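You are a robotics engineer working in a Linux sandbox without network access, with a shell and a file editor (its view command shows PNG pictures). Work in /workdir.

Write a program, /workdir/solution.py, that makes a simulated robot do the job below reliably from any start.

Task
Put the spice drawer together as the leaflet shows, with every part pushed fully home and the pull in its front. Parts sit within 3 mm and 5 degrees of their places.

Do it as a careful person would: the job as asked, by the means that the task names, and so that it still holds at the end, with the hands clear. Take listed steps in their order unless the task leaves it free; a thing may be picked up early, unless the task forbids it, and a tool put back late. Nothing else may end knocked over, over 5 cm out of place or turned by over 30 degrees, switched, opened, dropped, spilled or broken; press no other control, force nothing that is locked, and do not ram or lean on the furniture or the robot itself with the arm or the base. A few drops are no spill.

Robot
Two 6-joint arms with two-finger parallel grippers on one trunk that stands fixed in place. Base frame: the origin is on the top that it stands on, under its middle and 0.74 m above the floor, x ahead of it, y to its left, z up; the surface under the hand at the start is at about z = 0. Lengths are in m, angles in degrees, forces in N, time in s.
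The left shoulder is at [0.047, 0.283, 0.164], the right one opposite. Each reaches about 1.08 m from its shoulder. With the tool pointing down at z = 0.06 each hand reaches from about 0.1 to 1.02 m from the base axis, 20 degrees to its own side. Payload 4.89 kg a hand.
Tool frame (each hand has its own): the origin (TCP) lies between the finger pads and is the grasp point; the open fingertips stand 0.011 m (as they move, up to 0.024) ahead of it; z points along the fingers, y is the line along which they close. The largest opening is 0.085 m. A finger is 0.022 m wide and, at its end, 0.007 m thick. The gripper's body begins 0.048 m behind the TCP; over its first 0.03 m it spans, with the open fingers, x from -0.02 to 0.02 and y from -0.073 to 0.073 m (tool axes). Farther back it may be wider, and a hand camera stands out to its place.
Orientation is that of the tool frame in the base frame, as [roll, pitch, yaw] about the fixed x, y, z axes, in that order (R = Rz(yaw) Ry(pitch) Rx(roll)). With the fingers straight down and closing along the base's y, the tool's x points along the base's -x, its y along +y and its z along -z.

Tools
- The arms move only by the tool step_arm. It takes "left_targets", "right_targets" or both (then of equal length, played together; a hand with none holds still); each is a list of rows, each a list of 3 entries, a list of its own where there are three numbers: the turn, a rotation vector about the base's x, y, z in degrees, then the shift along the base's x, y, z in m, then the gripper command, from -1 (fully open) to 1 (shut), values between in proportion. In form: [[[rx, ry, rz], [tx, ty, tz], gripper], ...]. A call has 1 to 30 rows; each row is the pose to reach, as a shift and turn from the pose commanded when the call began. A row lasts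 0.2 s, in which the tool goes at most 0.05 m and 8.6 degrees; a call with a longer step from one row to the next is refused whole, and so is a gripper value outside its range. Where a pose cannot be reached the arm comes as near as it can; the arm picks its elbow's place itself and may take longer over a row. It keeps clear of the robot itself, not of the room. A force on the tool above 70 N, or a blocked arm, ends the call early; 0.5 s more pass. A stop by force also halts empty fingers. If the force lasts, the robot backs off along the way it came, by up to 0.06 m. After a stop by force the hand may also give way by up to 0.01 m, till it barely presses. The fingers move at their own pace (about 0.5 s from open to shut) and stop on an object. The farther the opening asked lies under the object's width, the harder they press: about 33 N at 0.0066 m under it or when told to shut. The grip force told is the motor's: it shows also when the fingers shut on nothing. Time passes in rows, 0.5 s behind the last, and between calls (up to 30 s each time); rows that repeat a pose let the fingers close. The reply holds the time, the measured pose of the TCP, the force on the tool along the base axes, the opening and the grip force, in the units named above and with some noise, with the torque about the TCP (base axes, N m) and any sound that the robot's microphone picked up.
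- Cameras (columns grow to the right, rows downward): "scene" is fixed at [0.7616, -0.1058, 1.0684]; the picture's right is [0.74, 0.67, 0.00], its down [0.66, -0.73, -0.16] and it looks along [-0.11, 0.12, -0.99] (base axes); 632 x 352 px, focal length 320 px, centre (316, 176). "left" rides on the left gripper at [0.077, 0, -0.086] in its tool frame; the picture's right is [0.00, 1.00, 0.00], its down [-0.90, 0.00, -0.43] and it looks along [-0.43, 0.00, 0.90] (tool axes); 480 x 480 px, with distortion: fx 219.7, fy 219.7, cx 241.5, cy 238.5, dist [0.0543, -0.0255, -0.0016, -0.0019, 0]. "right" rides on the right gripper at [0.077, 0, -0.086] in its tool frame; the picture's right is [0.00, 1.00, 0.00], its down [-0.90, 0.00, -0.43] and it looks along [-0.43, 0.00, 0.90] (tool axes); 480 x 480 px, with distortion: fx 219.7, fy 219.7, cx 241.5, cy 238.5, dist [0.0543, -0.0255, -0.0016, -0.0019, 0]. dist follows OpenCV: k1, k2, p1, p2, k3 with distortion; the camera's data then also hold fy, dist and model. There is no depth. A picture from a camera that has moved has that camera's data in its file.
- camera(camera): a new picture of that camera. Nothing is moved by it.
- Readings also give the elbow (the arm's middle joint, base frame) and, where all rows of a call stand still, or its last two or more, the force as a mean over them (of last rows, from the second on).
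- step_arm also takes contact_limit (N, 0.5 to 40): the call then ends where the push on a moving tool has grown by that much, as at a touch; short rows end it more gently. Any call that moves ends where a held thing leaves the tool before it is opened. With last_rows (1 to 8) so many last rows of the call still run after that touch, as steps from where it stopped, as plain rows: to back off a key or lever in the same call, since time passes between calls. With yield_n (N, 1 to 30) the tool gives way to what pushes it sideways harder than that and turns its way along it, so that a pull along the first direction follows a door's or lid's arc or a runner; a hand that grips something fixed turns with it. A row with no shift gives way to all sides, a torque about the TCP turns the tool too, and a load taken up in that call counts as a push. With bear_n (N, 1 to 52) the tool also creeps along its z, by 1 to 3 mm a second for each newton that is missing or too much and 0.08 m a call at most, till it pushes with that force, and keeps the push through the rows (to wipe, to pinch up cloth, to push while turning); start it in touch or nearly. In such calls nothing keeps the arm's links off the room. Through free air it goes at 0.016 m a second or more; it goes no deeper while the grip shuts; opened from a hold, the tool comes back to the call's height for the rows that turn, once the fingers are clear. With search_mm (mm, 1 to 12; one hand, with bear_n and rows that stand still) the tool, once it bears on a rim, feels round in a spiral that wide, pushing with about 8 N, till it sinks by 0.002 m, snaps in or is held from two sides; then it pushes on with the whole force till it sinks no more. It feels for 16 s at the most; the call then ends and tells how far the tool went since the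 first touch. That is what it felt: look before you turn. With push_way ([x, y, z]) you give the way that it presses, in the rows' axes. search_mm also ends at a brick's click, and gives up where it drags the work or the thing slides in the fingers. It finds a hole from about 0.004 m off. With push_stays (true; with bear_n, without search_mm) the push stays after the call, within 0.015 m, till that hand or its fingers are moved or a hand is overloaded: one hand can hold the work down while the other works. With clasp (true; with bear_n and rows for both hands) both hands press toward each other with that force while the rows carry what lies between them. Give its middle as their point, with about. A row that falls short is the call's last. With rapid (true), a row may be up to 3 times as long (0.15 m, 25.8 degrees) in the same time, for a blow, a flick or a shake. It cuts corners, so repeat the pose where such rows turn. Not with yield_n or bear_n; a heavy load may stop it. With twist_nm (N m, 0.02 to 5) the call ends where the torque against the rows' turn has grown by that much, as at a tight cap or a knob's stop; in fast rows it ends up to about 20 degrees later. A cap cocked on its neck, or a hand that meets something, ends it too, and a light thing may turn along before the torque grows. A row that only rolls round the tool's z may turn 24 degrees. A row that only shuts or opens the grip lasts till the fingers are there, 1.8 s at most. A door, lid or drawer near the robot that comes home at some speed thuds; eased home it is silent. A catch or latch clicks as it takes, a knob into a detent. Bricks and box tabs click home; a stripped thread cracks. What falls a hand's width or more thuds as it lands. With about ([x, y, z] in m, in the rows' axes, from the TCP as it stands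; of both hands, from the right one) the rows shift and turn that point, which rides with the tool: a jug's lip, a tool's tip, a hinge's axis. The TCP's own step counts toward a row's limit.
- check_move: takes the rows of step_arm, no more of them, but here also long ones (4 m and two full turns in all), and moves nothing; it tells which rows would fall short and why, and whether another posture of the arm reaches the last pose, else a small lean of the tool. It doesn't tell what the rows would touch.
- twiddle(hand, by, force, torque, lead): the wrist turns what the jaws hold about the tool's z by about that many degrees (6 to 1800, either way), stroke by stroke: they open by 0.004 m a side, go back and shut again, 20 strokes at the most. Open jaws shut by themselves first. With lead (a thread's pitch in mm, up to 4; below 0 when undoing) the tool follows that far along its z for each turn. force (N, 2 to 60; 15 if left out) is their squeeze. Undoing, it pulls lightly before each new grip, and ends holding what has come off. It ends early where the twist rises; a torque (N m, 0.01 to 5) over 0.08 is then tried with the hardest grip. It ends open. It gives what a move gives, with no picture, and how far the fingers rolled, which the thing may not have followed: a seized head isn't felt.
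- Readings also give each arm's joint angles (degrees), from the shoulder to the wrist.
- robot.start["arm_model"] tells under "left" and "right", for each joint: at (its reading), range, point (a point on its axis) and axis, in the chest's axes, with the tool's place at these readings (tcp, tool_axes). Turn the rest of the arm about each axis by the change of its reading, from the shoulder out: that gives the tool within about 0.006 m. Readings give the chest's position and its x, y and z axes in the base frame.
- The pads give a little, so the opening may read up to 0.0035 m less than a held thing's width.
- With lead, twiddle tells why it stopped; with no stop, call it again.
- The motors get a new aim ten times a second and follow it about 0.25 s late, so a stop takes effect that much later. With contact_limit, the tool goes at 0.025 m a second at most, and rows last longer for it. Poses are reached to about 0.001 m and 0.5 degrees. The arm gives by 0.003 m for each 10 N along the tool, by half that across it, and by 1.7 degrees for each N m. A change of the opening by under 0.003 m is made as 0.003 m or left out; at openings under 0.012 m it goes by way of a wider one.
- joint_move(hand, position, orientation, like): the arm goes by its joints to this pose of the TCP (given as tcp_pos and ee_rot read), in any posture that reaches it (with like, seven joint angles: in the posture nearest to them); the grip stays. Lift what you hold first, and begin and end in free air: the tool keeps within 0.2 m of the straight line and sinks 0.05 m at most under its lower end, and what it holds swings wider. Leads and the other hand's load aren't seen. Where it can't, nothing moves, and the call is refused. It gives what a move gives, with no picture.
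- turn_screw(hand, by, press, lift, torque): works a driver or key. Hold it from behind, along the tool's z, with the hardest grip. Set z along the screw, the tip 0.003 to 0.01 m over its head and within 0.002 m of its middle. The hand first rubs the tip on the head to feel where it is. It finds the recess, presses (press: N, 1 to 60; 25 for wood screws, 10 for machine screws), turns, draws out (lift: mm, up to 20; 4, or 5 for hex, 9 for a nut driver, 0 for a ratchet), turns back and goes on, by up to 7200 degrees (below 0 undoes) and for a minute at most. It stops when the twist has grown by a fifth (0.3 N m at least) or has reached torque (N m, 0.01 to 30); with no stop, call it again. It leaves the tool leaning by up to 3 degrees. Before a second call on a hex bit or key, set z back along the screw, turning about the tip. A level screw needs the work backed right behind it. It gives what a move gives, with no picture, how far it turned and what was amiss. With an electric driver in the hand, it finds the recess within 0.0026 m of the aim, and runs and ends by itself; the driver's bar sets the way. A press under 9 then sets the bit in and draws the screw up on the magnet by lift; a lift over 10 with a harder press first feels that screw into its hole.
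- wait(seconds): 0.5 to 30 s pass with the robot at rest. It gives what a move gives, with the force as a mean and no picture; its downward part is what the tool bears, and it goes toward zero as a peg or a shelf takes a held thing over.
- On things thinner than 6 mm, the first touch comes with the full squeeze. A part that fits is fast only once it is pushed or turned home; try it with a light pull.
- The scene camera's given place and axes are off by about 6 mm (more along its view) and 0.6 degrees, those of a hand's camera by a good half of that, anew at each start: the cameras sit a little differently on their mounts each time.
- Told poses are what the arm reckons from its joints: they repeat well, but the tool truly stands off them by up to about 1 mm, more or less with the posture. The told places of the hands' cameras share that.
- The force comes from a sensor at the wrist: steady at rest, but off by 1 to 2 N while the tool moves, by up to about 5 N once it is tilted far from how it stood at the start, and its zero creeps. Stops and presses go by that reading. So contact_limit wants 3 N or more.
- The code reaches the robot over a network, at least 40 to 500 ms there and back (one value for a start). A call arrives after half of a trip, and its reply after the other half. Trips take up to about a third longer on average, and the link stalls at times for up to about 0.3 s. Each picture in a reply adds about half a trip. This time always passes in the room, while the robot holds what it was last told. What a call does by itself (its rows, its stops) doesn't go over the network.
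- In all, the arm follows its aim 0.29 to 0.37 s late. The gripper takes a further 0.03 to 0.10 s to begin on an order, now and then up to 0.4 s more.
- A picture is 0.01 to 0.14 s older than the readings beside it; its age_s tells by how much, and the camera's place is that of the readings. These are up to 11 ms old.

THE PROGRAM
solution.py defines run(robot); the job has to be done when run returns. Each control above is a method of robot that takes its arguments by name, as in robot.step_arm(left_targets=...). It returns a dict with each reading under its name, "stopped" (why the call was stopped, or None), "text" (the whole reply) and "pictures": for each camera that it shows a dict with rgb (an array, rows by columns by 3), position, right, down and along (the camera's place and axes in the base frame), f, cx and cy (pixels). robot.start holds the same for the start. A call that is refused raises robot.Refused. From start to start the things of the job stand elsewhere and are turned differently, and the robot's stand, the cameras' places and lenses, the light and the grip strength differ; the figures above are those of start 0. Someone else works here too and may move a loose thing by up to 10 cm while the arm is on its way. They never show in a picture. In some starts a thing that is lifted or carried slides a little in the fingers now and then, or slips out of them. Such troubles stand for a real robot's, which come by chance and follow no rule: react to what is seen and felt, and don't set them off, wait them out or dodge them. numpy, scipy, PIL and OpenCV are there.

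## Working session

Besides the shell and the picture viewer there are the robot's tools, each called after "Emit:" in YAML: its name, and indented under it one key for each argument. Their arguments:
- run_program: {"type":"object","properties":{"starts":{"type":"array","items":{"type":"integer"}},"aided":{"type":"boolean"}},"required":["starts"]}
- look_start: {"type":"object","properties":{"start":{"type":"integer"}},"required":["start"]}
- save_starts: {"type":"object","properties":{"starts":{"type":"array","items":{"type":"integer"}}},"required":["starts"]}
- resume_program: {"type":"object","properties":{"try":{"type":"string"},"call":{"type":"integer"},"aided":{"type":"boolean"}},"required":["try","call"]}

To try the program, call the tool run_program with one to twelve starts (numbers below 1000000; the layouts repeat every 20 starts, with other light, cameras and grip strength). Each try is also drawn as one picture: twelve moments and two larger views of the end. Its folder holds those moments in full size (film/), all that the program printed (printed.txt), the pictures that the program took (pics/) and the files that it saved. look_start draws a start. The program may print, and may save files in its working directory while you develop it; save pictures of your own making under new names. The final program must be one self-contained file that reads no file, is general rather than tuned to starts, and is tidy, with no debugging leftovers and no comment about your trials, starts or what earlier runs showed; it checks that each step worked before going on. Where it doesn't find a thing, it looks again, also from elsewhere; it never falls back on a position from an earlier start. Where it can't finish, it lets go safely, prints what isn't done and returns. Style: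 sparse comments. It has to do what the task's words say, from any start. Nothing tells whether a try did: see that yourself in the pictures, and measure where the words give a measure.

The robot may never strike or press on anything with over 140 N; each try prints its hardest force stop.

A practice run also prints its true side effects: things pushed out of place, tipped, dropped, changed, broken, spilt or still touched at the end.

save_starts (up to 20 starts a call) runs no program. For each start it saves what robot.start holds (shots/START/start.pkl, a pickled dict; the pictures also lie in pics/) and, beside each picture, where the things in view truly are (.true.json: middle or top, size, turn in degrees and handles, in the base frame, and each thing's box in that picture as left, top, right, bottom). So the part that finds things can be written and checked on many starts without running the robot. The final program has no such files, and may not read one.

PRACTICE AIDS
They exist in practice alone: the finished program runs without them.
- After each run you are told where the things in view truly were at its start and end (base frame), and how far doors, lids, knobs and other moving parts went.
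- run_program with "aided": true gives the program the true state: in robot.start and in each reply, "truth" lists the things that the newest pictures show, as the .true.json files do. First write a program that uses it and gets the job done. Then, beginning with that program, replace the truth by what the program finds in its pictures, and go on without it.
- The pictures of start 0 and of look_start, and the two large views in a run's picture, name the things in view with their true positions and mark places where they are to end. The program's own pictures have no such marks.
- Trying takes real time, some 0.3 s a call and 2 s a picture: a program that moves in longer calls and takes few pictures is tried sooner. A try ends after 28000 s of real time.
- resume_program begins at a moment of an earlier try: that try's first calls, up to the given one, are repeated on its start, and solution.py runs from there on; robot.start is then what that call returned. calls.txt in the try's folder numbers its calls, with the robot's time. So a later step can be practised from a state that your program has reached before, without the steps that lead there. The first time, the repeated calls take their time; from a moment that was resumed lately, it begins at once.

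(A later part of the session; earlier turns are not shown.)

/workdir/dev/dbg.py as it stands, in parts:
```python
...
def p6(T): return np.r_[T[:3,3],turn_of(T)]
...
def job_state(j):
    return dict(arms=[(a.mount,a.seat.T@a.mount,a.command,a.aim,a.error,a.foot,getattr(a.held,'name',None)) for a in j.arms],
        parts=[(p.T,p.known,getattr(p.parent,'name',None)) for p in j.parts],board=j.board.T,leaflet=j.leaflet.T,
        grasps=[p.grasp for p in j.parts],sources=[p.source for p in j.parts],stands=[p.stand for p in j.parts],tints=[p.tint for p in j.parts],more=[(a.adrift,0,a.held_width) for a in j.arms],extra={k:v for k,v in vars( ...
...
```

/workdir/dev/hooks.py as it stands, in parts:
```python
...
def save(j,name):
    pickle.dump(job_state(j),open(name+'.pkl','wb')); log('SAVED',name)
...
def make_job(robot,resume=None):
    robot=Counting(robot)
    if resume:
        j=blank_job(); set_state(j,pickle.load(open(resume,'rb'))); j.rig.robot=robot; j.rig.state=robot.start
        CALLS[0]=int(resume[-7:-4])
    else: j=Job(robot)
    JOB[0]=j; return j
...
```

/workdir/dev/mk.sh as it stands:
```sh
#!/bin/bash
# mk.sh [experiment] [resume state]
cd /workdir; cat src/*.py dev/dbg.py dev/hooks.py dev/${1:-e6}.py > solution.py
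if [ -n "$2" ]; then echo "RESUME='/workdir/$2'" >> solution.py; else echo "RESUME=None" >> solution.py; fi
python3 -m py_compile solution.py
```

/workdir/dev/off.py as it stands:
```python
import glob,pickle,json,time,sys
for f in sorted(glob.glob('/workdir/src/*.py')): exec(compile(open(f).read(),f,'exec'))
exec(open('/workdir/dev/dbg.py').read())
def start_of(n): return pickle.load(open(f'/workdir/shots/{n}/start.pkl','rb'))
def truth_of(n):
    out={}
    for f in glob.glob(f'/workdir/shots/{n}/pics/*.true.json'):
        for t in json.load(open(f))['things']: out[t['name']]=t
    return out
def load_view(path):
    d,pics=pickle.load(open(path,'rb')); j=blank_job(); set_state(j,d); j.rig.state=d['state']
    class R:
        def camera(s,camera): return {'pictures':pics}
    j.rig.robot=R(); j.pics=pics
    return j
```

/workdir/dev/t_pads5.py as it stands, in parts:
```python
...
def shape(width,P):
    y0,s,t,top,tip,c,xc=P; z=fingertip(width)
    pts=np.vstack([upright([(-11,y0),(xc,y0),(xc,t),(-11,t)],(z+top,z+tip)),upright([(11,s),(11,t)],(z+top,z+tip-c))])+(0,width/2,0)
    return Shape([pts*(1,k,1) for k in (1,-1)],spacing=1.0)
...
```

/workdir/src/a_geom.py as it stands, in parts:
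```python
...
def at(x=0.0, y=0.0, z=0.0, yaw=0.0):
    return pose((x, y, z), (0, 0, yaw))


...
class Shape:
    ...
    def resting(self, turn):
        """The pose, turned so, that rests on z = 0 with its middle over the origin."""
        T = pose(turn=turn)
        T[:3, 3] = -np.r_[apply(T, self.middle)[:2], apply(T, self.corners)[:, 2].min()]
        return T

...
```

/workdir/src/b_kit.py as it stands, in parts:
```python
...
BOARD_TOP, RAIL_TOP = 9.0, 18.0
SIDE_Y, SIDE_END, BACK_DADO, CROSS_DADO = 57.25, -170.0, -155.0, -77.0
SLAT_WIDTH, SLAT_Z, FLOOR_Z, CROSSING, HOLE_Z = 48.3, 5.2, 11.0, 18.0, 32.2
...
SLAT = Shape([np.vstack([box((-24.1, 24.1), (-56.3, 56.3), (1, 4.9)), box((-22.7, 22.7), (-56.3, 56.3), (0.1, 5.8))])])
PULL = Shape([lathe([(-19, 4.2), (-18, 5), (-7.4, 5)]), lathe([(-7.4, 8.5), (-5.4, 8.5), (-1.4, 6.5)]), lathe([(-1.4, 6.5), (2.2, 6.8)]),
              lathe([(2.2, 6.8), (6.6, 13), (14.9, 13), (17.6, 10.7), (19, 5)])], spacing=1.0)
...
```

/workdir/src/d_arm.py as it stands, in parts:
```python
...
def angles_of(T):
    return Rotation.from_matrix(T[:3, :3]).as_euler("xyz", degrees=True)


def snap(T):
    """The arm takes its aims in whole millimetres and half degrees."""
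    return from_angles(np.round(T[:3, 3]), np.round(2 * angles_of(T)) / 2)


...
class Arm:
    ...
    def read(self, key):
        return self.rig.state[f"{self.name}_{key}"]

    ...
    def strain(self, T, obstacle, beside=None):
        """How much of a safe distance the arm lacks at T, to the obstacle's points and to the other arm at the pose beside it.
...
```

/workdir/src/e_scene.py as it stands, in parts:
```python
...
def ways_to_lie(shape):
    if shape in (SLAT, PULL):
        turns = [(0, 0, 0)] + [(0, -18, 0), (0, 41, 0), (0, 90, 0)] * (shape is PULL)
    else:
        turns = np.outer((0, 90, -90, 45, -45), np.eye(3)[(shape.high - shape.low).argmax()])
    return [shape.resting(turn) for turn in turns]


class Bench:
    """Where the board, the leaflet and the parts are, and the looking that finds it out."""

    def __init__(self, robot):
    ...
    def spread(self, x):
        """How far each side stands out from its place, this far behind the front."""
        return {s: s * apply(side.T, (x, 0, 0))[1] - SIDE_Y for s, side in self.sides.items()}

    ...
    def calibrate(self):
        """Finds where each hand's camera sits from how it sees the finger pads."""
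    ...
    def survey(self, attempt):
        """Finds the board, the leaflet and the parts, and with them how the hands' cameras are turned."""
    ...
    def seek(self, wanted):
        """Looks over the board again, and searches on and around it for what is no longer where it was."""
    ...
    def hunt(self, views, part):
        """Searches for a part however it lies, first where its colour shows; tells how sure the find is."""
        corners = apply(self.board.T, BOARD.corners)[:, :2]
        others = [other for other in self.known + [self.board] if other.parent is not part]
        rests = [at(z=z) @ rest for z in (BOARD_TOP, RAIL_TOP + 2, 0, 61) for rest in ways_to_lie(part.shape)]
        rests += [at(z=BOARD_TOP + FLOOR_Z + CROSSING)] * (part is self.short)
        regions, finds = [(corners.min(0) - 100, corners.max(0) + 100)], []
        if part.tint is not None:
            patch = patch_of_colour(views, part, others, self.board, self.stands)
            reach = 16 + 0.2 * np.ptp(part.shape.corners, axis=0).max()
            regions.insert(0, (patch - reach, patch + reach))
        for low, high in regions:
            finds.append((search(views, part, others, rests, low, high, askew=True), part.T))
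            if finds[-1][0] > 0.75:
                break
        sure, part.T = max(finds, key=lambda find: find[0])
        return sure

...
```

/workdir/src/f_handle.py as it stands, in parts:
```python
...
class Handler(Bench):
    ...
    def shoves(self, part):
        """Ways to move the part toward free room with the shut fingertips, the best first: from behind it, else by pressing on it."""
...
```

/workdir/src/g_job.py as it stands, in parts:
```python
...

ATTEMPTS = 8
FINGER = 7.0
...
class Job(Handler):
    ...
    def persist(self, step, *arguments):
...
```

```bash
cd /workdir; python3 - <<'EOF'
p='src/e_scene.py'; s=open(p).read()
old='''        turns = np.outer((0, 90, -90, 45, -45), np.eye(3)[(shape.high - shape.low).argmax()])
    return [shape.resting(turn) for turn in turns]
'''
new='''        turns = np.outer((0, 90, -90, 45, -45), np.eye(3)[(shape.high - shape.low).argmax()])
    return [shape.resting(turn) for turn in turns]


def ways_on_end(shape):
    return [shape.resting(turn * np.eye(3)[(shape.high - shape.low).argmin()]) for turn in (90, -90) if shape not in (SLAT, PULL)]
'''
assert s.count(old)==1; s=s.replace(old,new)
old='''        rests += [at(z=BOARD_TOP + FLOOR_Z + CROSSING)] * (part is self.short)
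'''
new='''        rests += [at(z=BOARD_TOP) @ rest for rest in ways_on_end(part.shape)]
'''+old
assert s.count(old)==1; s=s.replace(old,new)
open(p,'w').write(s)
EOF
cat > dev/t_229.py <<'EOF'
exec(open('/workdir/dev/off.py').read())
import os
RUN='/workdir/runs/065_start229/pics/'
FS=[f for f in sorted(glob.glob(RUN+'*.png')) if not os.path.basename(f).startswith('000')]
def pic(f):
    d=json.load(open(f[:-4]+'.json')); d['rgb']=cv2.imread(f)[:,:,::-1].copy(); return d
class R:
    Refused=KeyError
    def __init__(s): s.start=start_of(229); s.k=0
    def camera(s,camera):
        f=FS[s.k]; s.k+=1; assert camera in f,(camera,f); return {'pictures':{camera:pic(f)}}
def travel(a,T,opening=None,rest=3):
    T=snap(T); a.aim=T; st=a.rig.state; st[a.name+'_tcp_pos']=T[:3,3]/1000; st[a.name+'_ee_rot']=angles_of(T)
    if opening is not None: st[a.name+'_gripper_width']=opening/1000
Arm.travel=travel
def goto(r,n): r.k=[i for i,f in enumerate(FS) if os.path.basename(f).startswith('%03d'%n)][0]
if __name__=='__main__':
    r=R(); j=Job(r); j.calibrate(); j.survey(0)
    print([(p.name,p.known) for p in j.parts],p6(j.board.T),p6(j.leaflet.T))
    for p in j.parts[1:8]: p.parent,p.T=j.front,p.home.copy()
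    j.short.known=False
    for a,w in zip(j.arms,(18,0)): a.travel(a.parking,w); a.command=1-2*w/85
    pickle.dump(job_state(j),open('/workdir/dev/s229_224.pkl','wb'))
    _h=Bench.hunt
    def hunt(j,views,part):
        t=time.time(); s=_h(j,views,part); print('hunt',part.name,'%.2f'%s,part.middle,p6(part.T),'%.0fs'%(time.time()-t),flush=True); return s
    Bench.hunt=hunt
    goto(r,265); j.seek(j.short); print('next picture',FS[r.k])
    for k,(T,shift,pressing) in zip(range(4),j.shoves(j.short)): print(p6(T),shift,pressing,[round(a.strain(T,j.easel)) for a in j.arms])
EOF
time python3 dev/t_229.py
```

```text
[('front', np.True_), ('right side', np.True_), ('left side', np.True_), ('first slat', np.True_), ('second slat', np.True_), ('third slat', np.True_), ('back', np.True_), ('long divider', np.True_), ('short divider', np.True_), ('pull', np.True_)] [550.07  45.42  -0.02  -0.03   0.03   0.06] [214.44  74.2    0.     0.     0.   -10.64]
hunt front 0.74 [597.49 -28.69  37.95] [597.47 -28.73   8.95  -0.07   0.03   3.16] 87s
hunt short divider 0.76 [560.57 329.29  63.58] [560.55 311.44  63.59 -90.01   0.02  -0.06] 30s
next picture /workdir/runs/065_start229/pics/287_left.png
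[581.92 323.57 137.19 142.8  109.58  -0.  ] [-64.72  17.34   0.  ] False [0, 500]
[ 581.92  323.57  137.19 -109.58  142.8     0.  ] [-64.72  17.34   0.  ] False [0, 500]
[ 581.92  323.57  137.19 -178.46   23.49    0.  ] [-64.72  17.34   0.  ] False [0, 500]
[581.92 323.57 137.19  23.49 178.46  -0.  ] [-64.72  17.34   0.  ] False [0, 500]
real	2m22.907s
user	2m22.750s
sys	0m5.790s
```

```bash
cd /workdir; cp dev/s229_224.pkl dev/s224.pkl; cat > dev/e19.py <<'EOF'

def run(robot):
    j=make_job(robot,RESUME)
    for a in j.arms: a.aim=snap(a.pose); a.command=1-2*a.width/85 if a.width>2 else 1.0
    try:
        for p in j.parts[1:]:
            if p.parent is not j.front: j.persist(j.install,p)
        j.persist(j.finish)
        print('done',np.array(list(j.spread(BACK_DADO).values())))
    except Trouble: save(j,'s%03d'%CALLS[0]); j.rig.robot.camera(camera='scene')
    try: j.persist(j.clear_hands)
    except Trouble: pass
EOF
dev/mk.sh e19 dev/s224.pkl
```

```text
(no output)
```

Emit:
resume_program:
  try: "065_start229"
  call: 224
  aided: true

```text
start 229: the program ran to its end; ended at 1005 s after 184 calls; force stops 0; side effects: none; picture: runs/067_start229/film.png
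truly, at the start (base frame, m): left drawer side middle [0.521, -0.115, 0.035], turned 90.0 degrees; right drawer side middle [0.521, 0.205, 0.035], turned 90.0 degrees; cedar bottom slat middle [0.455, -0.255, 0.021], turned 93.0 degrees; cedar bottom slat middle [0.54, -0.255, 0.021], turned 88.0 degrees; cedar bottom slat middle [0.625, -0.255, 0.021], turned 92.0 degrees; ash drawer back middle [0.44, 0.335, 0.035], turned 90.0 degrees; long cherry divider middle [0.5, 0.345, 0.027], turned 90.0 degrees; short cherry divider middle [0.56, 0.335, 0.027], turned 90.0 degrees; turned beech pull middle [0.649, 0.301, 0.022], turned 90.0 degrees; walnut drawer front middle [0.614, 0.045, 0.038], turned 90.0 degrees; spice drawer kit board middle [0.55, 0.045, 0.011], turned 90.0 degrees
truly, at the end (base frame, m): left drawer side middle [0.509, -0.089, 0.035], turned 92.0 degrees; right drawer side middle [0.504, 0.025, 0.035], turned 93.0 degrees; cedar bottom slat middle [0.465, -0.034, 0.017], turned 92.0 degrees; cedar bottom slat middle [0.561, -0.03, 0.017], turned 92.0 degrees; cedar bottom slat middle [0.513, -0.032, 0.017], turned 92.0 degrees; ash drawer back middle [0.436, -0.035, 0.035], turned 92.0 degrees; long cherry divider middle [0.513, -0.032, 0.038], turned 2.0 degrees; short cherry divider middle [0.513, -0.032, 0.038], turned -87.0 degrees; turned beech pull middle [0.611, -0.028, 0.04], turned 93.0 degrees
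 250   613 TROUBLE the short divider lay so that it could not be taken
 279   698 TROUBLE the short divider lay so that it could not be taken
 313   784 TROUBLE the short divider slipped out of the fingers
done [-0.11 -0.37]
```

```bash
cd /workdir; awk '$1>=243 && $1<=345' runs/067_start229/log.txt | grep -v "^ *[0-9]* *[0-9]*        \|  [lr] [0-9]*  at \[.* 1[57][0-9]\. *[0-9]*\] lag.*w 0.0\|SAVED" | cut -c1-210 | head -120
```

```text
 243   589    l 19  at [546.7  69.8 117.7] lag [-0.3 -0.2 -0.3] F [-1.2 -1.1  0.2] M [ 0.15 -0.13  0.15] w 0.0 
 244   594    r 19  at [ 557.8 -132.7  119.2] lag [-0.2 -0.7  0.2] F [ 0.3 -0.8  0.9] M [0.01 0.03 0.03] w 0.0 
 246   594 look 9 front 0.88/379 | right side 0.88/589 | left side 0.91/583 | first slat 0.98/23 | second slat 0.98/24 | third slat 0.92/18 | back 0.96/227 | long divider 0.98/464
 246   594 SHOVE short divider
 247   601    r 16  at [ 329.4 -239.9  640.5] lag [-0.6  0.1  0.5] F [0.3 0.  0. ] M [ 0.02  0.04 -0.02] w 0.0 
 248   606    l 20  at [581.7 323.2 191.3] lag [-0.3  0.2 -0.7] F [-0.1 -0.4 -0.3] M [ 0.06 -0.01  0.03] w 0.0 
 249   610    l 15 {'contact_limit': 4} at [582.2 323.2 136.7] lag [ 0.2  0.2 -0.3] F [-0.4 -0.6 -0.1] M [ 0.09 -0.05  0.05] w 0.0 
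 250   610 TRUE short cherry divider [498. 329.  12.] yaw 0.0 tilt 90
 250   613    l 14 {'contact_limit': 12} at [517.  340.1 137. ] lag [0.  0.1 0. ] F [ 0.2 -0.5 -0.3] M [0.09 0.03 0.04] w 0.0 
 250   613 TROUBLE the short divider lay so that it could not be taken
 250   613 INSTALL short divider 1
 251   614    l 1  at [517.1 340.1 149.7] lag [ 0.1  0.1 -0.3] F [ 0.2 -0.4 -0.3] M [0.06 0.03 0.03] w 0.0 
 253   619    l 16  at [329.7 239.5 640.1] lag [-0.3 -0.5  0.1] F [ 0.2 -0.4 -0.4] M [0.06 0.04 0.03] w 0.0 
 262   639    l 15  at [330.  240.  640.3] lag [0.  0.  0.3] F [-0.2 -0.4 -0.4] M [ 0.07 -0.03  0.03] w 0.0 
 270   656 search short divider 0.92 [-52.49 266.35  11.92 -69.24  69.26  69.24] mid [497.33 329.58  11.8 ]
 271   670    r 16  at [ 329.2 -239.7  640.7] lag [-0.8  0.3  0.7] F [ 0.1  0.1 -0.2] M [ 0.01  0.03 -0.02] w 0.0 
 272   675    l 19  at [547.1  69.6 118.9] lag [ 0.1 -0.4 -0.1] F [-1.2 -1.2  0. ] M [ 0.15 -0.14  0.12] w 0.0 
 273   680    r 19  at [ 557.7 -132.   119.7] lag [-0.3  0.   0.7] F [ 0.2 -0.4  0.9] M [0.   0.02 0.05] w 0.0 
 275   680 look 18 front 0.87/390 | right side 0.91/582 | left side 0.93/582 | first slat 0.98/23 | second slat 0.98/26 | third slat 0.93/22 | back 0.98/232 | long divider 0.95/465
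 275   680 SHOVE short divider
 276   688    r 16  at [ 329.7 -240.1  640.4] lag [-0.3 -0.1  0.4] F [ 0.3  0.4 -0.2] M [-0.05  0.06  0.01] w 0.0 
 277   692    l 19  at [567.8 330.1  88.8] lag [-0.2  0.1 -0.2] F [ 0.1 -0.3  0. ] M [0.04 0.01 0.04] w 0.0 
 278   696    l 15 {'contact_limit': 4} at [568.3 330.2  34.3] lag [0.3 0.2 0.3] F [-0.3 -0.8 -0.6] M [ 0.12 -0.04  0.05] w 0.0 
 279   696 TRUE short cherry divider [470. 329.  12.] yaw 0.0 tilt 90
 279   698    l 8 {'contact_limit': 12} at [531.  330.4  33.8] lag [ 0.   0.4 -0.2] F [ 0.1 -0.7 -0.7] M [0.12 0.01 0.04] w 0.0 
 279   698 TROUBLE the short divider lay so that it could not be taken
 279   698 INSTALL short divider 2
 282   705    l 16  at [329.6 240.2 639.5] lag [-0.4  0.2 -0.5] F [-0.6 -0.6 -0.4] M [ 0.1  -0.09  0.02] w 0.0 
 291   725    l 15  at [329.9 240.4 640.1] lag [-0.1  0.4  0.1] F [-0.4 -0.6 -0.6] M [ 0.11 -0.08  0.03] w 0.0 
 299   741 search short divider 0.92 [-79.99 266.23  11.9  -69.23  69.29  69.23] mid [469.84 329.43  11.79]
 300   755    r 16  at [ 329.4 -240.3  640.9] lag [-0.6 -0.3  0.9] F [0.  0.  0.2] M [0.02 0.02 0.  ] w 0.0 
 301   760    l 19  at [546.5  69.5 118.9] lag [-0.5 -0.5 -0.1] F [-1.  -1.1 -0.6] M [ 0.09 -0.12  0.14] w 0.0 
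 302   764    r 19  at [ 557.6 -132.5  119.4] lag [-0.4 -0.5  0.4] F [ 0.6 -0.2  0.7] M [-0.03  0.08  0.05] w 0.0 
 304   764 look 27 front 0.89/387 | right side 0.92/583 | left side 0.91/585 | first slat 0.98/24 | second slat 0.98/26 | third slat 0.93/21 | back 0.93/229 | long divider 0.97/463
 304   764 CHOOSE short divider left [ 20.49  41.6   17.85  69.28 -69.28 -69.28] 35.7 9 True strain 0
 305   770    r 16  at [ 329.5 -240.4  640.5] lag [-0.5 -0.4  0.5] F [ 0.1 -0.2  0.2] M [ 0.05  0.01 -0.02] w 0.0 
 306   774    l 12  at [510.7 328.4  87.2] lag [-0.3 -0.6  0.2] F [ 0.3 -0.4 -0.2] M [0.07 0.04 0.04] w 45.2 
 307   774 look 28 short divider 0.97/159
 308   775    l 1  at [512.1 329.1  77.2] lag [0.1 0.1 0.2] F [-0.3 -0.6 -0.5] M [ 0.09 -0.05  0.05] w 45.2 
 309   778    l 10 {'contact_limit': 6} at [512.  329.1  32.1] lag [0.  0.1 0.1] F [-0.2 -0.3 -0.2] M [ 0.06 -0.03  0.05] w 45.2 
 310   780    l 1  at [511.9 329.   32.3] lag [-0.1  0.   0.3] F [ 0.3 -0.4 -0.2] M [0.06 0.02 0.04] w 36.0 
 311   780 TRUE short cherry divider [470. 329.  28.] yaw 0.0 tilt 90
 311   781    l 2  at [511.9 329.3  48. ] lag [-0.1  0.3  0. ] F [ 0.  -0.9 -0.9] M [0.14 0.01 0.02] w 36.0  part [-25.38 346.9    7.89 -71.44 -67.81 -71.68]
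 313   781 TRUE short cherry divider [511. 356.  12.] yaw -13.0 tilt 90
 313   784 TROUBLE the short divider slipped out of the fingers
 313   784 INSTALL short divider 3
 316   790    l 15  at [329.5 239.7 639.5] lag [-0.5 -0.3 -0.5] F [-0.1 -0.5 -0.7] M [ 0.09 -0.01  0.02] w 0.0 
 325   810    l 15  at [329.4 240.1 639.6] lag [-0.6  0.1 -0.4] F [ 0.3 -0.5 -0.4] M [0.1  0.07 0.01] w 0.0 
 326   811    r 1  at [ 329.6 -240.4  640.4] lag [-0.4 -0.4  0.4] F [ 0.1 -0.1  0.1] M [ 0.04  0.01 -0.02] w 0.0 
 332   824    r 10  at [559.8 -24.4 149.8] lag [-0.2 -0.4 -0.2] F [ 0.3 -0.6  0.5] M [0.06 0.04 0.05] w 0.0 
 335   828 search short divider 0.92 [-35.17 328.35  11.98  59.83 -74.87  59.83] mid [510.68 356.33  11.81]
 336   841    r 16  at [ 329.7 -240.3  639.6] lag [-0.3 -0.3 -0.4] F [0.4 0.1 0. ] M [0.02 0.05 0.02] w 0.0 
 337   846    l 19  at [546.7  70.2 119.2] lag [-0.3  0.2  0.2] F [-1.  -1.4 -0.9] M [ 0.11 -0.11  0.14] w 0.0 
 338   851    r 19  at [ 557.4 -131.7  119. ] lag [-0.6  0.3  0. ] F [ 0.3 -0.5  1.3] M [-0.03  0.03  0.05] w 0.0 
 340   851 look 37 front 0.89/384 | right side 0.91/584 | left side 0.92/584 | first slat 0.98/23 | second slat 0.98/26 | third slat 0.93/21 | back 0.89/233 | long divider 0.97/464
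 340   851 CHOOSE short divider left [ 20.44  41.6   17.85 -69.28 -69.28  69.28] 35.7 9 True strain 0
 341   856    r 16  at [ 329.9 -240.   639.4] lag [-0.1  0.  -0.6] F [ 0.6 -0.2 -0.4] M [0.04 0.08 0.  ] w 0.0 
 342   860    l 14  at [469.4 365.   87.1] lag [-0.6  0.   0.1] F [ 0.2 -0.5 -1.3] M [0.07 0.02 0.04] w 45.2 
 343   860 look 38 short divider 0.98/140
 344   861    l 1  at [470.7 364.9  77. ] lag [-0.3 -0.1  0. ] F [-0.2 -0.7 -0.7] M [ 0.11 -0.02  0.06] w 45.2 
 345   864    l 10 {'contact_limit': 6} at [471.2 364.9  32.1] lag [ 0.2 -0.1  0.1] F [-0.2 -0.4 -0.4] M [ 0.07 -0.04  0.04] w 45.2 
```

```bash
cd /workdir; sed -i 's/^ATTEMPTS = 8/ATTEMPTS = 10/' src/g_job.py; python3 - <<'EOF'
import pickle
C=pickle.load(open('/workdir/dev/seekcases.pkl','rb'))
print(len(C))
sel=[i for i,c in enumerate(C) if ('side' in c[2] or 'divider' in c[2] or c[2]=='back') and c[4]>0.6 and len(c[3])>=6]
print(len(sel), [(i,C[i][2][:5],C[i][4]) for i in sel])
open('/tmp/sel','w').write(' '.join(map(str,sel[-22:])))
EOF
OMP_NUM_THREADS=1 timeout 560 python3 dev/t_seek.py $(cat /tmp/sel)
```

```text
271
88 [(0, 'short', 0.93), (1, 'right', 0.88), (2, 'right', 0.85), (3, 'right', 0.63), (5, 'right', 0.83), (6, 'long ', 0.87), (7, 'short', 0.88), (8, 'right', 0.91), (9, 'left ', 0.89), (11, 'right', 0.91), (12, 'left ', 0.84), (15, 'right', 0.9), (16, 'left ', 0.88), (22, 'back', 0.92), (23, 'long ', 0.84), (24, 'short', 0.91), (25, 'right', 0.93), (26, 'left ', 0.89), (30, 'back', 0.91), (31, 'long ', 0.94), (32, 'long ', 0.93), (33, 'short', 0.94), (34, 'right', 0.85), (35, 'left ', 0.79), (36, 'left ', 0.77), (37, 'right', 0.85), (38, 'left ', 0.9), (79, 'right', 0.81), (80, 'short', 0.92), (81, 'short', 0.93), (83, 'short', 0.69), (84, 'long ', 0.83), (85, 'right', 0.87), (106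, 'right', 0.81), (107, 'short', 0.87), (127, 'right', 0.85), (129, 'left ', 0.74), (131, 'right', 0.91), (134, 'short', 0.83), (145, 'long ', 0.69), (146, 'back', 0.83), (147, 'long ', 0.66), (148, 'back', 0.83), (149, 'long ', 0.88), (150, 'long ', 0.88), (152, 'long ', 0.89), (172, 'left ', 0.86), (174, 'short', 0.91), (175, 'left ', 0.81), (176, 'back', 0.88), (177, 'right', 0.89), (199, 'left ', 0.79), (200, 'back', 0.87), (201, 'long ', 0.89), (202, 'right', 0.9), (203, 'left ', 0.85), (204, 'long ', 0.88), (205, 'long ', 0.89), (206, 'right', 0.81), (207, 'back', 0.66), (212, 'back', 0.83), (213, 'long ', 0.84), (214, 'right', 0.82), (215, 'right', 0.88), (216, 'long ', 0.85), (217, 'short', 0.77), (218, 'long ', 0.83), (219, 'right', 0.9), (220, 'right', 0.89), (222, 'long ', 0.66), (224, 'back', 0.63), (230, 'long ', 0.72), (236, 'long ', 0.66), (240, 'long ', 0.87), (241, 'left ', 0.79), (243, 'long ', 0.85), (244, 'right', 0.78), (247, 'long ', 0.81), (248, 'long ', 0.9), (249, 'short', 0.81), (250, 'left ', 0.86), (251, 'right', 0.81), (254, 'long ', 0.88), (256, 'back', 0.61), (258, 'back', 0.89), (259, 'long ', 0.89), (260, 'long ', 0.86), (261, 'long ', 0.91)]
218 long divider 0.82 (was 0.83) [536. 181.  15.] moved 0 tilt 79 alike 1.00 15s patch 31
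219 right side 0.89 (was 0.90) [476.  83.  35.] moved 0 tilt 0 alike 1.00 18s patch 1
220 right side 0.90 (was 0.89) [483.  83.  35.] moved 0 tilt 0 alike 1.00 17s patch 4
222 long divider 0.51 (was 0.66) [310.  89.   3.] moved 146 tilt 90 alike 1.00 72s patch 279
224 back 0.85 (was 0.63) [445. 170.  32.] moved 358 tilt 40 alike 1.00 25s patch 20 x[ 0.8  0.  -0.6] z[0.6 0.  0.8]
230 long divider 0.51 (was 0.72) [310.  81.   3.] moved 153 tilt 90 alike 1.00 73s patch 286
236 long divider 0.52 (was 0.66) [310.  81.   3.] moved 95 tilt 90 alike 1.00 77s patch 289
240 long divider 0.88 (was 0.87) [218. 145.  33.] moved 0 tilt 5 alike 1.00 14s patch 44
241 left side 0.80 (was 0.79) [ 524. -161.   16.] moved 0 tilt 90 alike 1.00 45s patch 18
243 long divider 0.85 (was 0.85) [485. 345.  17.] moved 0 tilt 106 alike 1.00 13s patch 6
244 right side 0.78 (was 0.78) [523.  58.  14.] moved 0 tilt 90 alike 1.00 47s patch 51
247 long divider 0.84 (was 0.81) [505. 220.  38.] moved 11 tilt 0 alike 1.00 11s patch 24
248 long divider 0.89 (was 0.90) [500. 253.  27.] moved 0 tilt 0 alike 1.00 10s patch 1
249 short divider 0.81 (was 0.81) [553. 153.  27.] moved 0 tilt 0 alike 1.00 11s patch 21
250 left side 0.86 (was 0.86) [ 478. -164.   14.] moved 0 tilt 90 alike 1.00 19s patch 18
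251 right side 0.81 (was 0.81) [520. 155.  14.] moved 0 tilt 90 alike 1.00 17s patch 36
254 long divider 0.88 (was 0.88) [475. 266.  17.] moved 0 tilt 101 alike 1.00 15s patch 13
256 back 0.87 (was 0.61) [505. 294.  38.] moved 224 tilt 96 alike 1.00 16s patch 4 x[ 0.1  0.4 -0.9] z[ 0.9 -0.5 -0.1]
258 back 0.89 (was 0.89) [505. 294.  38.] moved 0 tilt 95 alike 1.00 16s patch 3 x[ 0.1  0.4 -0.9] z[ 0.9 -0.5 -0.1]
259 long divider 0.89 (was 0.89) [508. 396.  26.] moved 0 tilt 33 alike 1.00 12s patch 10
260 long divider 0.87 (was 0.86) [490. 402.  26.] moved 0 tilt 36 alike 1.00 12s patch 12
261 long divider 0.91 (was 0.91) [492. 402.  27.] moved 0 tilt 28 alike 1.00 30s patch 4
```

```bash
cd /workdir; cat src/*.py > solution.py; python3 -m py_compile solution.py && diff bak/solution_063.py solution.py; cp solution.py bak/solution_068.py; cp -r src bak/src_068; awk 'length>140' solution.py | wc -l
```

```text
878a879,882
> def ways_on_end(shape):
>     return [shape.resting(turn * np.eye(3)[(shape.high - shape.low).argmin()]) for turn in (90, -90) if shape not in (SLAT, PULL)]
> 
> 
1029a1034
>         rests += [at(z=BOARD_TOP) @ rest for rest in ways_on_end(part.shape)]
1336c1341
< ATTEMPTS = 8
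---
> ATTEMPTS = 10
0
```

Emit:
run_program:
  starts: [240,241,242,243,246,249,251,254,255,257,258,259]
  aided: false

```text
start 240: the program ran to its end; ended at 659 s after 277 calls; force stops 0; side effects: none; picture: runs/068_start240/film.png
truly, at the start (base frame, m): left drawer side middle [0.521, -0.115, 0.035], turned 90.0 degrees; right drawer side middle [0.521, 0.205, 0.035], turned 90.0 degrees; cedar bottom slat middle [0.455, -0.255, 0.021], turned 93.0 degrees; cedar bottom slat middle [0.54, -0.255, 0.021], turned 88.0 degrees; cedar bottom slat middle [0.625, -0.255, 0.021], turned 92.0 degrees; ash drawer back middle [0.44, 0.335, 0.035], turned 90.0 degrees; long cherry divider middle [0.5, 0.345, 0.027], turned 90.0 degrees; short cherry divider middle [0.56, 0.335, 0.027], turned 90.0 degrees; turned beech pull middle [0.649, 0.301, 0.022], turned 90.0 degrees; walnut drawer front middle [0.614, 0.045, 0.038], turned 90.0 degrees; spice drawer kit board middle [0.55, 0.045, 0.011], turned 90.0 degrees; spice drawer leaflet middle [0.231, 0.133, 0.133], turned 81.0 degrees
truly, at the end (base frame, m): left drawer side middle [0.525, -0.011, 0.035], turned 89.0 degrees; right drawer side middle [0.529, 0.104, 0.035], turned 88.0 degrees; cedar bottom slat middle [0.582, 0.045, 0.017], turned 88.0 degrees; cedar bottom slat middle [0.534, 0.047, 0.017], turned 88.0 degrees; cedar bottom slat middle [0.486, 0.048, 0.017], turned 88.0 degrees; ash drawer back middle [0.456, 0.049, 0.035], turned 88.0 degrees; long cherry divider middle [0.534, 0.046, 0.038], turned -2.0 degrees; short cherry divider middle [0.533, 0.046, 0.038], turned -92.0 degrees; turned beech pull middle [0.632, 0.043, 0.04], turned 89.0 degrees
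The drawer is put together.

start 241: the program ran to its end; ended at 574 s after 262 calls; force stops 0; side effects: none; picture: runs/068_start241/film.png
truly, at the start (base frame, m): left drawer side middle [0.521, -0.115, 0.035], turned 90.0 degrees; right drawer side middle [0.521, 0.205, 0.035], turned 90.0 degrees; cedar bottom slat middle [0.455, -0.255, 0.021], turned 93.0 degrees; cedar bottom slat middle [0.54, -0.255, 0.021], turned 88.0 degrees; cedar bottom slat middle [0.625, -0.255, 0.021], turned 92.0 degrees; ash drawer back middle [0.44, 0.335, 0.035], turned 90.0 degrees; long cherry divider middle [0.5, 0.345, 0.027], turned 90.0 degrees; short cherry divider middle [0.56, 0.335, 0.027], turned 90.0 degrees; turned beech pull middle [0.649, 0.301, 0.022], turned 90.0 degrees; walnut drawer front middle [0.614, 0.045, 0.038], turned 90.0 degrees; spice drawer kit board middle [0.55, 0.045, 0.011], turned 90.0 degrees
truly, at the end (base frame, m): left drawer side middle [0.527, -0.01, 0.035], turned 90.0 degrees; right drawer side middle [0.528, 0.105, 0.035], turned 89.0 degrees; cedar bottom slat middle [0.486, 0.049, 0.017], turned 90.0 degrees; cedar bottom slat middle [0.582, 0.048, 0.017], turned 90.0 degrees; cedar bottom slat middle [0.534, 0.048, 0.017], turned 90.0 degrees; ash drawer back middle [0.457, 0.047, 0.035], turned 90.0 degrees; long cherry divider middle [0.534, 0.047, 0.038], turned 0.0 degrees; short cherry divider middle [0.534, 0.047, 0.038], turned -90.0 degrees; turned beech pull middle [0.634, 0.048, 0.04], turned 93.0 degrees
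The drawer is put together.

start 242: the program ran to its end; ended at 796 s after 323 calls; force stops 0; side effects: none; picture: runs/068_start242/film.png
truly, at the start (base frame, m): left drawer side middle [0.521, -0.165, 0.035], turned 90.0 degrees; right drawer side middle [0.521, 0.155, 0.035], turned 90.0 degrees; cedar bottom slat middle [0.455, -0.305, 0.021], turned 93.0 degrees; cedar bottom slat middle [0.54, -0.305, 0.021], turned 88.0 degrees; cedar bottom slat middle [0.625, -0.305, 0.021], turned 92.0 degrees; ash drawer back middle [0.44, 0.285, 0.035], turned 90.0 degrees; long cherry divider middle [0.5, 0.295, 0.027], turned 90.0 degrees; short cherry divider middle [0.56, 0.285, 0.027], turned 90.0 degrees; turned beech pull middle [0.649, 0.251, 0.022], turned 90.0 degrees; walnut drawer front middle [0.614, -0.005, 0.038], turned 90.0 degrees; spice drawer kit board middle [0.55, -0.005, 0.011], turned 90.0 degrees
truly, at the end (base frame, m): left drawer side middle [0.527, -0.064, 0.035], turned 91.0 degrees; right drawer side middle [0.525, 0.051, 0.035], turned 91.0 degrees; cedar bottom slat middle [0.533, -0.006, 0.017], turned -89.0 degrees; cedar bottom slat middle [0.581, -0.005, 0.017], turned -89.0 degrees; cedar bottom slat middle [0.485, -0.007, 0.017], turned -89.0 degrees; ash drawer back middle [0.455, -0.008, 0.035], turned 91.0 degrees; long cherry divider middle [0.532, -0.007, 0.038], turned 1.0 degrees; short cherry divider middle [0.532, -0.007, 0.038], turned -89.0 degrees; turned beech pull middle [0.631, -0.004, 0.04], turned 92.0 degrees
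The drawer is put together.

start 243: the program ran to its end; ended at 643 s after 289 calls; force stops 0; side effects: none; picture: runs/068_start243/film.png
truly, at the start (base frame, m): left drawer side middle [0.521, -0.115, 0.035], turned 90.0 degrees; right drawer side middle [0.521, 0.205, 0.035], turned 90.0 degrees; cedar bottom slat middle [0.455, -0.255, 0.021], turned 93.0 degrees; cedar bottom slat middle [0.54, -0.255, 0.021], turned 88.0 degrees; cedar bottom slat middle [0.625, -0.255, 0.021], turned 92.0 degrees; ash drawer back middle [0.44, 0.335, 0.035], turned 90.0 degrees; long cherry divider middle [0.5, 0.345, 0.027], turned 90.0 degrees; short cherry divider middle [0.56, 0.335, 0.027], turned 90.0 degrees; turned beech pull middle [0.649, 0.301, 0.022], turned 90.0 degrees; walnut drawer front middle [0.614, 0.045, 0.038], turned 90.0 degrees; spice drawer kit board middle [0.55, 0.045, 0.011], turned 90.0 degrees
truly, at the end (base frame, m): left drawer side middle [0.525, -0.01, 0.035], turned 88.0 degrees; right drawer side middle [0.528, 0.104, 0.035], turned 88.0 degrees; cedar bottom slat middle [0.533, 0.047, 0.017], turned 88.0 degrees; cedar bottom slat middle [0.582, 0.045, 0.017], turned 88.0 degrees; cedar bottom slat middle [0.485, 0.048, 0.017], turned 88.0 degrees; ash drawer back middle [0.456, 0.048, 0.035], turned 88.0 degrees; long cherry divider middle [0.533, 0.046, 0.038], turned -1.0 degrees; short cherry divider middle [0.533, 0.046, 0.038], turned -92.0 degrees; turned beech pull middle [0.632, 0.044, 0.04], turned 89.0 degrees
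The drawer is put together.

start 246: the program ran to its end; ended at 627 s after 301 calls; force stops 0; side effects: none; picture: runs/068_start246/film.png
truly, at the start (base frame, m): left drawer side middle [0.52, -0.137, 0.035], turned 135.0 degrees; right drawer side middle [0.294, 0.089, 0.035], turned 135.0 degrees; cedar bottom slat middle [0.573, -0.283, 0.021], turned 138.0 degrees; cedar bottom slat middle [0.633, -0.223, 0.021], turned 133.0 degrees; cedar bottom slat middle [0.693, -0.163, 0.021], turned 137.0 degrees; ash drawer back middle [0.145, 0.124, 0.035], turned 135.0 degrees; long cherry divider middle [0.18, 0.173, 0.027], turned 135.0 degrees; short cherry divider middle [0.23, 0.209, 0.027], turned 135.0 degrees; turned beech pull middle [0.317, 0.248, 0.022], turned 135.0 degrees; walnut drawer front middle [0.473, 0.042, 0.038], turned 135.0 degrees; spice drawer kit board middle [0.428, -0.004, 0.011], turned 135.0 degrees; spice drawer leaflet middle [0.207, -0.239, 0.133], turned 126.0 degrees
truly, at the end (base frame, m): left drawer side middle [0.453, -0.057, 0.035], turned 134.0 degrees; right drawer side middle [0.374, 0.025, 0.035], turned 134.0 degrees; cedar bottom slat middle [0.453, 0.022, 0.017], turned -46.0 degrees; cedar bottom slat middle [0.418, -0.011, 0.017], turned -46.0 degrees; cedar bottom slat middle [0.383, -0.044, 0.017], turned 134.0 degrees; ash drawer back middle [0.362, -0.065, 0.035], turned 134.0 degrees; long cherry divider middle [0.418, -0.011, 0.038], turned -136.0 degrees; short cherry divider middle [0.418, -0.011, 0.038], turned -46.0 degrees; turned beech pull middle [0.489, 0.057, 0.04], turned 135.0 degrees
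The drawer is put together.

start 249: the program ran to its end; ended at 640 s after 274 calls; force stops 0; side effects: none; picture: runs/068_start249/film.png
truly, at the start (base frame, m): left drawer side middle [0.521, -0.115, 0.035], turned 90.0 degrees; right drawer side middle [0.521, 0.205, 0.035], turned 90.0 degrees; cedar bottom slat middle [0.455, -0.255, 0.021], turned 93.0 degrees; cedar bottom slat middle [0.54, -0.255, 0.021], turned 88.0 degrees; cedar bottom slat middle [0.625, -0.255, 0.021], turned 92.0 degrees; ash drawer back middle [0.44, 0.335, 0.035], turned 90.0 degrees; long cherry divider middle [0.5, 0.345, 0.027], turned 90.0 degrees; short cherry divider middle [0.56, 0.335, 0.027], turned 90.0 degrees; turned beech pull middle [0.649, 0.301, 0.022], turned 90.0 degrees; walnut drawer front middle [0.614, 0.045, 0.038], turned 90.0 degrees; spice drawer kit board middle [0.55, 0.045, 0.011], turned 90.0 degrees
truly, at the end (base frame, m): left drawer side middle [0.529, -0.011, 0.035], turned 90.0 degrees; right drawer side middle [0.528, 0.103, 0.035], turned 90.0 degrees; cedar bottom slat middle [0.584, 0.046, 0.017], turned 90.0 degrees; cedar bottom slat middle [0.535, 0.045, 0.017], turned 90.0 degrees; cedar bottom slat middle [0.487, 0.046, 0.017], turned 90.0 degrees; ash drawer back middle [0.458, 0.046, 0.035], turned 90.0 degrees; long cherry divider middle [0.535, 0.046, 0.038], turned 0.0 degrees; short cherry divider middle [0.535, 0.045, 0.038], turned -90.0 degrees; turned beech pull middle [0.634, 0.046, 0.04], turned 91.0 degrees
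The drawer is put together.

start 251: the program ran to its end; ended at 646 s after 257 calls; force stops 0; side effects: none; picture: runs/068_start251/film.png
truly, at the start (base frame, m): left drawer side middle [0.521, -0.215, 0.035], turned 90.0 degrees; right drawer side middle [0.521, 0.105, 0.035], turned 90.0 degrees; cedar bottom slat middle [0.455, -0.355, 0.021], turned 93.0 degrees; cedar bottom slat middle [0.54, -0.355, 0.021], turned 88.0 degrees; cedar bottom slat middle [0.625, -0.355, 0.021], turned 92.0 degrees; ash drawer back middle [0.44, 0.235, 0.035], turned 90.0 degrees; long cherry divider middle [0.5, 0.245, 0.027], turned 90.0 degrees; short cherry divider middle [0.56, 0.235, 0.027], turned 90.0 degrees; turned beech pull middle [0.649, 0.201, 0.022], turned 90.0 degrees; walnut drawer front middle [0.614, -0.055, 0.038], turned 90.0 degrees; spice drawer kit board middle [0.55, -0.055, 0.011], turned 90.0 degrees
truly, at the end (base frame, m): left drawer side middle [0.528, -0.114, 0.035], turned 92.0 degrees; right drawer side middle [0.525, 0.001, 0.035], turned 91.0 degrees; cedar bottom slat middle [0.582, -0.055, 0.017], turned -89.0 degrees; cedar bottom slat middle [0.534, -0.056, 0.017], turned -88.0 degrees; cedar bottom slat middle [0.485, -0.057, 0.017], turned -88.0 degrees; ash drawer back middle [0.456, -0.058, 0.035], turned 91.0 degrees; long cherry divider middle [0.533, -0.057, 0.038], turned -179.0 degrees; short cherry divider middle [0.533, -0.057, 0.038], turned 92.0 degrees; turned beech pull middle [0.632, -0.055, 0.04], turned 92.0 degrees
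The drawer is put together.

start 254: the program ran to its end; ended at 772 s after 303 calls; force stops 0; side effects: none; picture: runs/068_start254/film.png
truly, at the start (base frame, m): left drawer side middle [0.521, -0.115, 0.035], turned 90.0 degrees; right drawer side middle [0.521, 0.205, 0.035], turned 90.0 degrees; cedar bottom slat middle [0.455, -0.255, 0.021], turned 93.0 degrees; cedar bottom slat middle [0.54, -0.255, 0.021], turned 88.0 degrees; cedar bottom slat middle [0.625, -0.255, 0.021], turned 92.0 degrees; ash drawer back middle [0.44, 0.335, 0.035], turned 90.0 degrees; long cherry divider middle [0.5, 0.345, 0.027], turned 90.0 degrees; short cherry divider middle [0.56, 0.335, 0.027], turned 90.0 degrees; turned beech pull middle [0.649, 0.301, 0.022], turned 90.0 degrees; walnut drawer front middle [0.614, 0.045, 0.038], turned 90.0 degrees; spice drawer kit board middle [0.55, 0.045, 0.011], turned 90.0 degrees; spice drawer leaflet middle [0.236, 0.02, 0.133], turned 85.0 degrees
truly, at the end (base frame, m): left drawer side middle [0.526, -0.013, 0.035], turned 90.0 degrees; right drawer side middle [0.527, 0.102, 0.035], turned 89.0 degrees; cedar bottom slat middle [0.485, 0.045, 0.017], turned 89.0 degrees; cedar bottom slat middle [0.582, 0.043, 0.017], turned 89.0 degrees; cedar bottom slat middle [0.534, 0.045, 0.017], turned 89.0 degrees; ash drawer back middle [0.456, 0.044, 0.035], turned 89.0 degrees; long cherry divider middle [0.533, 0.044, 0.038], turned 0.0 degrees; short cherry divider middle [0.533, 0.043, 0.038], turned -91.0 degrees; turned beech pull middle [0.632, 0.043, 0.04], turned 90.0 degrees
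The drawer is put together.

start 255: the program ran to its end; ended at 604 s after 290 calls; force stops 0; side effects: none; picture: runs/068_start255/film.png
truly, at the start (base frame, m): left drawer side middle [0.521, -0.115, 0.035], turned 90.0 degrees; right drawer side middle [0.521, 0.205, 0.035], turned 90.0 degrees; cedar bottom slat middle [0.455, -0.255, 0.021], turned 93.0 degrees; cedar bottom slat middle [0.54, -0.255, 0.021], turned 88.0 degrees; cedar bottom slat middle [0.625, -0.255, 0.021], turned 92.0 degrees; ash drawer back middle [0.44, 0.335, 0.035], turned 90.0 degrees; long cherry divider middle [0.5, 0.345, 0.027], turned 90.0 degrees; short cherry divider middle [0.56, 0.335, 0.027], turned 90.0 degrees; turned beech pull middle [0.649, 0.301, 0.022], turned 90.0 degrees; walnut drawer front middle [0.614, 0.045, 0.038], turned 90.0 degrees; spice drawer kit board middle [0.55, 0.045, 0.011], turned 90.0 degrees; spice drawer leaflet middle [0.209, 0.008, 0.133], turned 88.0 degrees
truly, at the end (base frame, m): left drawer side middle [0.525, -0.015, 0.035], turned 93.0 degrees; right drawer side middle [0.519, 0.099, 0.035], turned 93.0 degrees; cedar bottom slat middle [0.481, 0.04, 0.017], turned 93.0 degrees; cedar bottom slat middle [0.576, 0.045, 0.017], turned 93.0 degrees; cedar bottom slat middle [0.529, 0.042, 0.017], turned 93.0 degrees; ash drawer back middle [0.451, 0.038, 0.035], turned 93.0 degrees; long cherry divider middle [0.528, 0.042, 0.038], turned 3.0 degrees; short cherry divider middle [0.528, 0.042, 0.038], turned -87.0 degrees; turned beech pull middle [0.626, 0.048, 0.04], turned 94.0 degrees
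The drawer is put together.

start 257: the program ran to its end; ended at 644 s after 270 calls; force stops 0; side effects: none; picture: runs/068_start257/film.png
truly, at the start (base frame, m): left drawer side middle [0.521, -0.065, 0.035], turned 90.0 degrees; right drawer side middle [0.521, 0.255, 0.035], turned 90.0 degrees; cedar bottom slat middle [0.455, -0.205, 0.021], turned 93.0 degrees; cedar bottom slat middle [0.54, -0.205, 0.021], turned 88.0 degrees; cedar bottom slat middle [0.625, -0.205, 0.021], turned 92.0 degrees; ash drawer back middle [0.44, 0.385, 0.035], turned 90.0 degrees; long cherry divider middle [0.5, 0.395, 0.027], turned 90.0 degrees; short cherry divider middle [0.56, 0.385, 0.027], turned 90.0 degrees; turned beech pull middle [0.649, 0.351, 0.022], turned 90.0 degrees; walnut drawer front middle [0.614, 0.095, 0.038], turned 90.0 degrees; spice drawer kit board middle [0.55, 0.095, 0.011], turned 90.0 degrees; spice drawer leaflet middle [0.227, 0.141, 0.133], turned 83.0 degrees
truly, at the end (base frame, m): left drawer side middle [0.528, 0.041, 0.035], turned 88.0 degrees; right drawer side middle [0.532, 0.155, 0.035], turned 88.0 degrees; cedar bottom slat middle [0.536, 0.098, 0.017], turned 88.0 degrees; cedar bottom slat middle [0.584, 0.097, 0.017], turned 88.0 degrees; cedar bottom slat middle [0.488, 0.1, 0.017], turned 88.0 degrees; ash drawer back middle [0.459, 0.101, 0.035], turned 88.0 degrees; long cherry divider middle [0.536, 0.098, 0.038], turned -2.0 degrees; short cherry divider middle [0.536, 0.098, 0.038], turned -92.0 degrees; turned beech pull middle [0.635, 0.095, 0.04], turned 89.0 degrees
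The drawer is put together.

start 258: the program ran to its end; ended at 594 s after 270 calls; force stops 0; side effects: none; picture: runs/068_start258/film.png
truly, at the start (base frame, m): left drawer side middle [0.521, -0.115, 0.035], turned 90.0 degrees; right drawer side middle [0.521, 0.205, 0.035], turned 90.0 degrees; cedar bottom slat middle [0.455, -0.255, 0.021], turned 93.0 degrees; cedar bottom slat middle [0.54, -0.255, 0.021], turned 88.0 degrees; cedar bottom slat middle [0.625, -0.255, 0.021], turned 92.0 degrees; ash drawer back middle [0.44, 0.335, 0.035], turned 90.0 degrees; long cherry divider middle [0.5, 0.345, 0.027], turned 90.0 degrees; short cherry divider middle [0.56, 0.335, 0.027], turned 90.0 degrees; turned beech pull middle [0.649, 0.301, 0.022], turned 90.0 degrees; walnut drawer front middle [0.614, 0.045, 0.038], turned 90.0 degrees; spice drawer kit board middle [0.55, 0.045, 0.011], turned 90.0 degrees; spice drawer leaflet middle [0.207, -0.016, 0.133], turned 86.0 degrees
truly, at the end (base frame, m): left drawer side middle [0.527, -0.009, 0.035], turned 88.0 degrees; right drawer side middle [0.53, 0.105, 0.035], turned 88.0 degrees; cedar bottom slat middle [0.487, 0.049, 0.017], turned 88.0 degrees; cedar bottom slat middle [0.583, 0.046, 0.017], turned 88.0 degrees; cedar bottom slat middle [0.535, 0.048, 0.017], turned 88.0 degrees; ash drawer back middle [0.457, 0.05, 0.035], turned 88.0 degrees; long cherry divider middle [0.535, 0.048, 0.038], turned -2.0 degrees; short cherry divider middle [0.535, 0.048, 0.038], turned -92.0 degrees; turned beech pull middle [0.633, 0.045, 0.04], turned 89.0 degrees
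The drawer is put together.

start 259: the program ran to its end; ended at 602 s after 259 calls; force stops 0; side effects: none; picture: runs/068_start259/film.png
truly, at the start (base frame, m): left drawer side middle [0.521, -0.265, 0.035], turned 90.0 degrees; right drawer side middle [0.521, 0.055, 0.035], turned 90.0 degrees; cedar bottom slat middle [0.455, -0.405, 0.021], turned 93.0 degrees; cedar bottom slat middle [0.54, -0.405, 0.021], turned 88.0 degrees; cedar bottom slat middle [0.625, -0.405, 0.021], turned 92.0 degrees; ash drawer back middle [0.44, 0.185, 0.035], turned 90.0 degrees; long cherry divider middle [0.5, 0.195, 0.027], turned 90.0 degrees; short cherry divider middle [0.56, 0.185, 0.027], turned 90.0 degrees; turned beech pull middle [0.649, 0.151, 0.022], turned 90.0 degrees; spice drawer leaflet middle [0.204, -0.042, 0.133], turned 77.0 degrees; walnut drawer front middle [0.614, -0.105, 0.038], turned 90.0 degrees; spice drawer kit board middle [0.55, -0.105, 0.011], turned 90.0 degrees
truly, at the end (base frame, m): left drawer side middle [0.526, -0.163, 0.035], turned 91.0 degrees; right drawer side middle [0.523, -0.048, 0.035], turned 91.0 degrees; cedar bottom slat middle [0.531, -0.105, 0.017], turned -89.0 degrees; cedar bottom slat middle [0.579, -0.104, 0.017], turned -89.0 degrees; cedar bottom slat middle [0.483, -0.106, 0.017], turned -89.0 degrees; ash drawer back middle [0.453, -0.106, 0.035], turned 91.0 degrees; long cherry divider middle [0.531, -0.105, 0.038], turned -179.0 degrees; short cherry divider middle [0.531, -0.105, 0.038], turned 91.0 degrees; turned beech pull middle [0.629, -0.103, 0.04], turned 92.0 degrees
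The drawer is put together.
```

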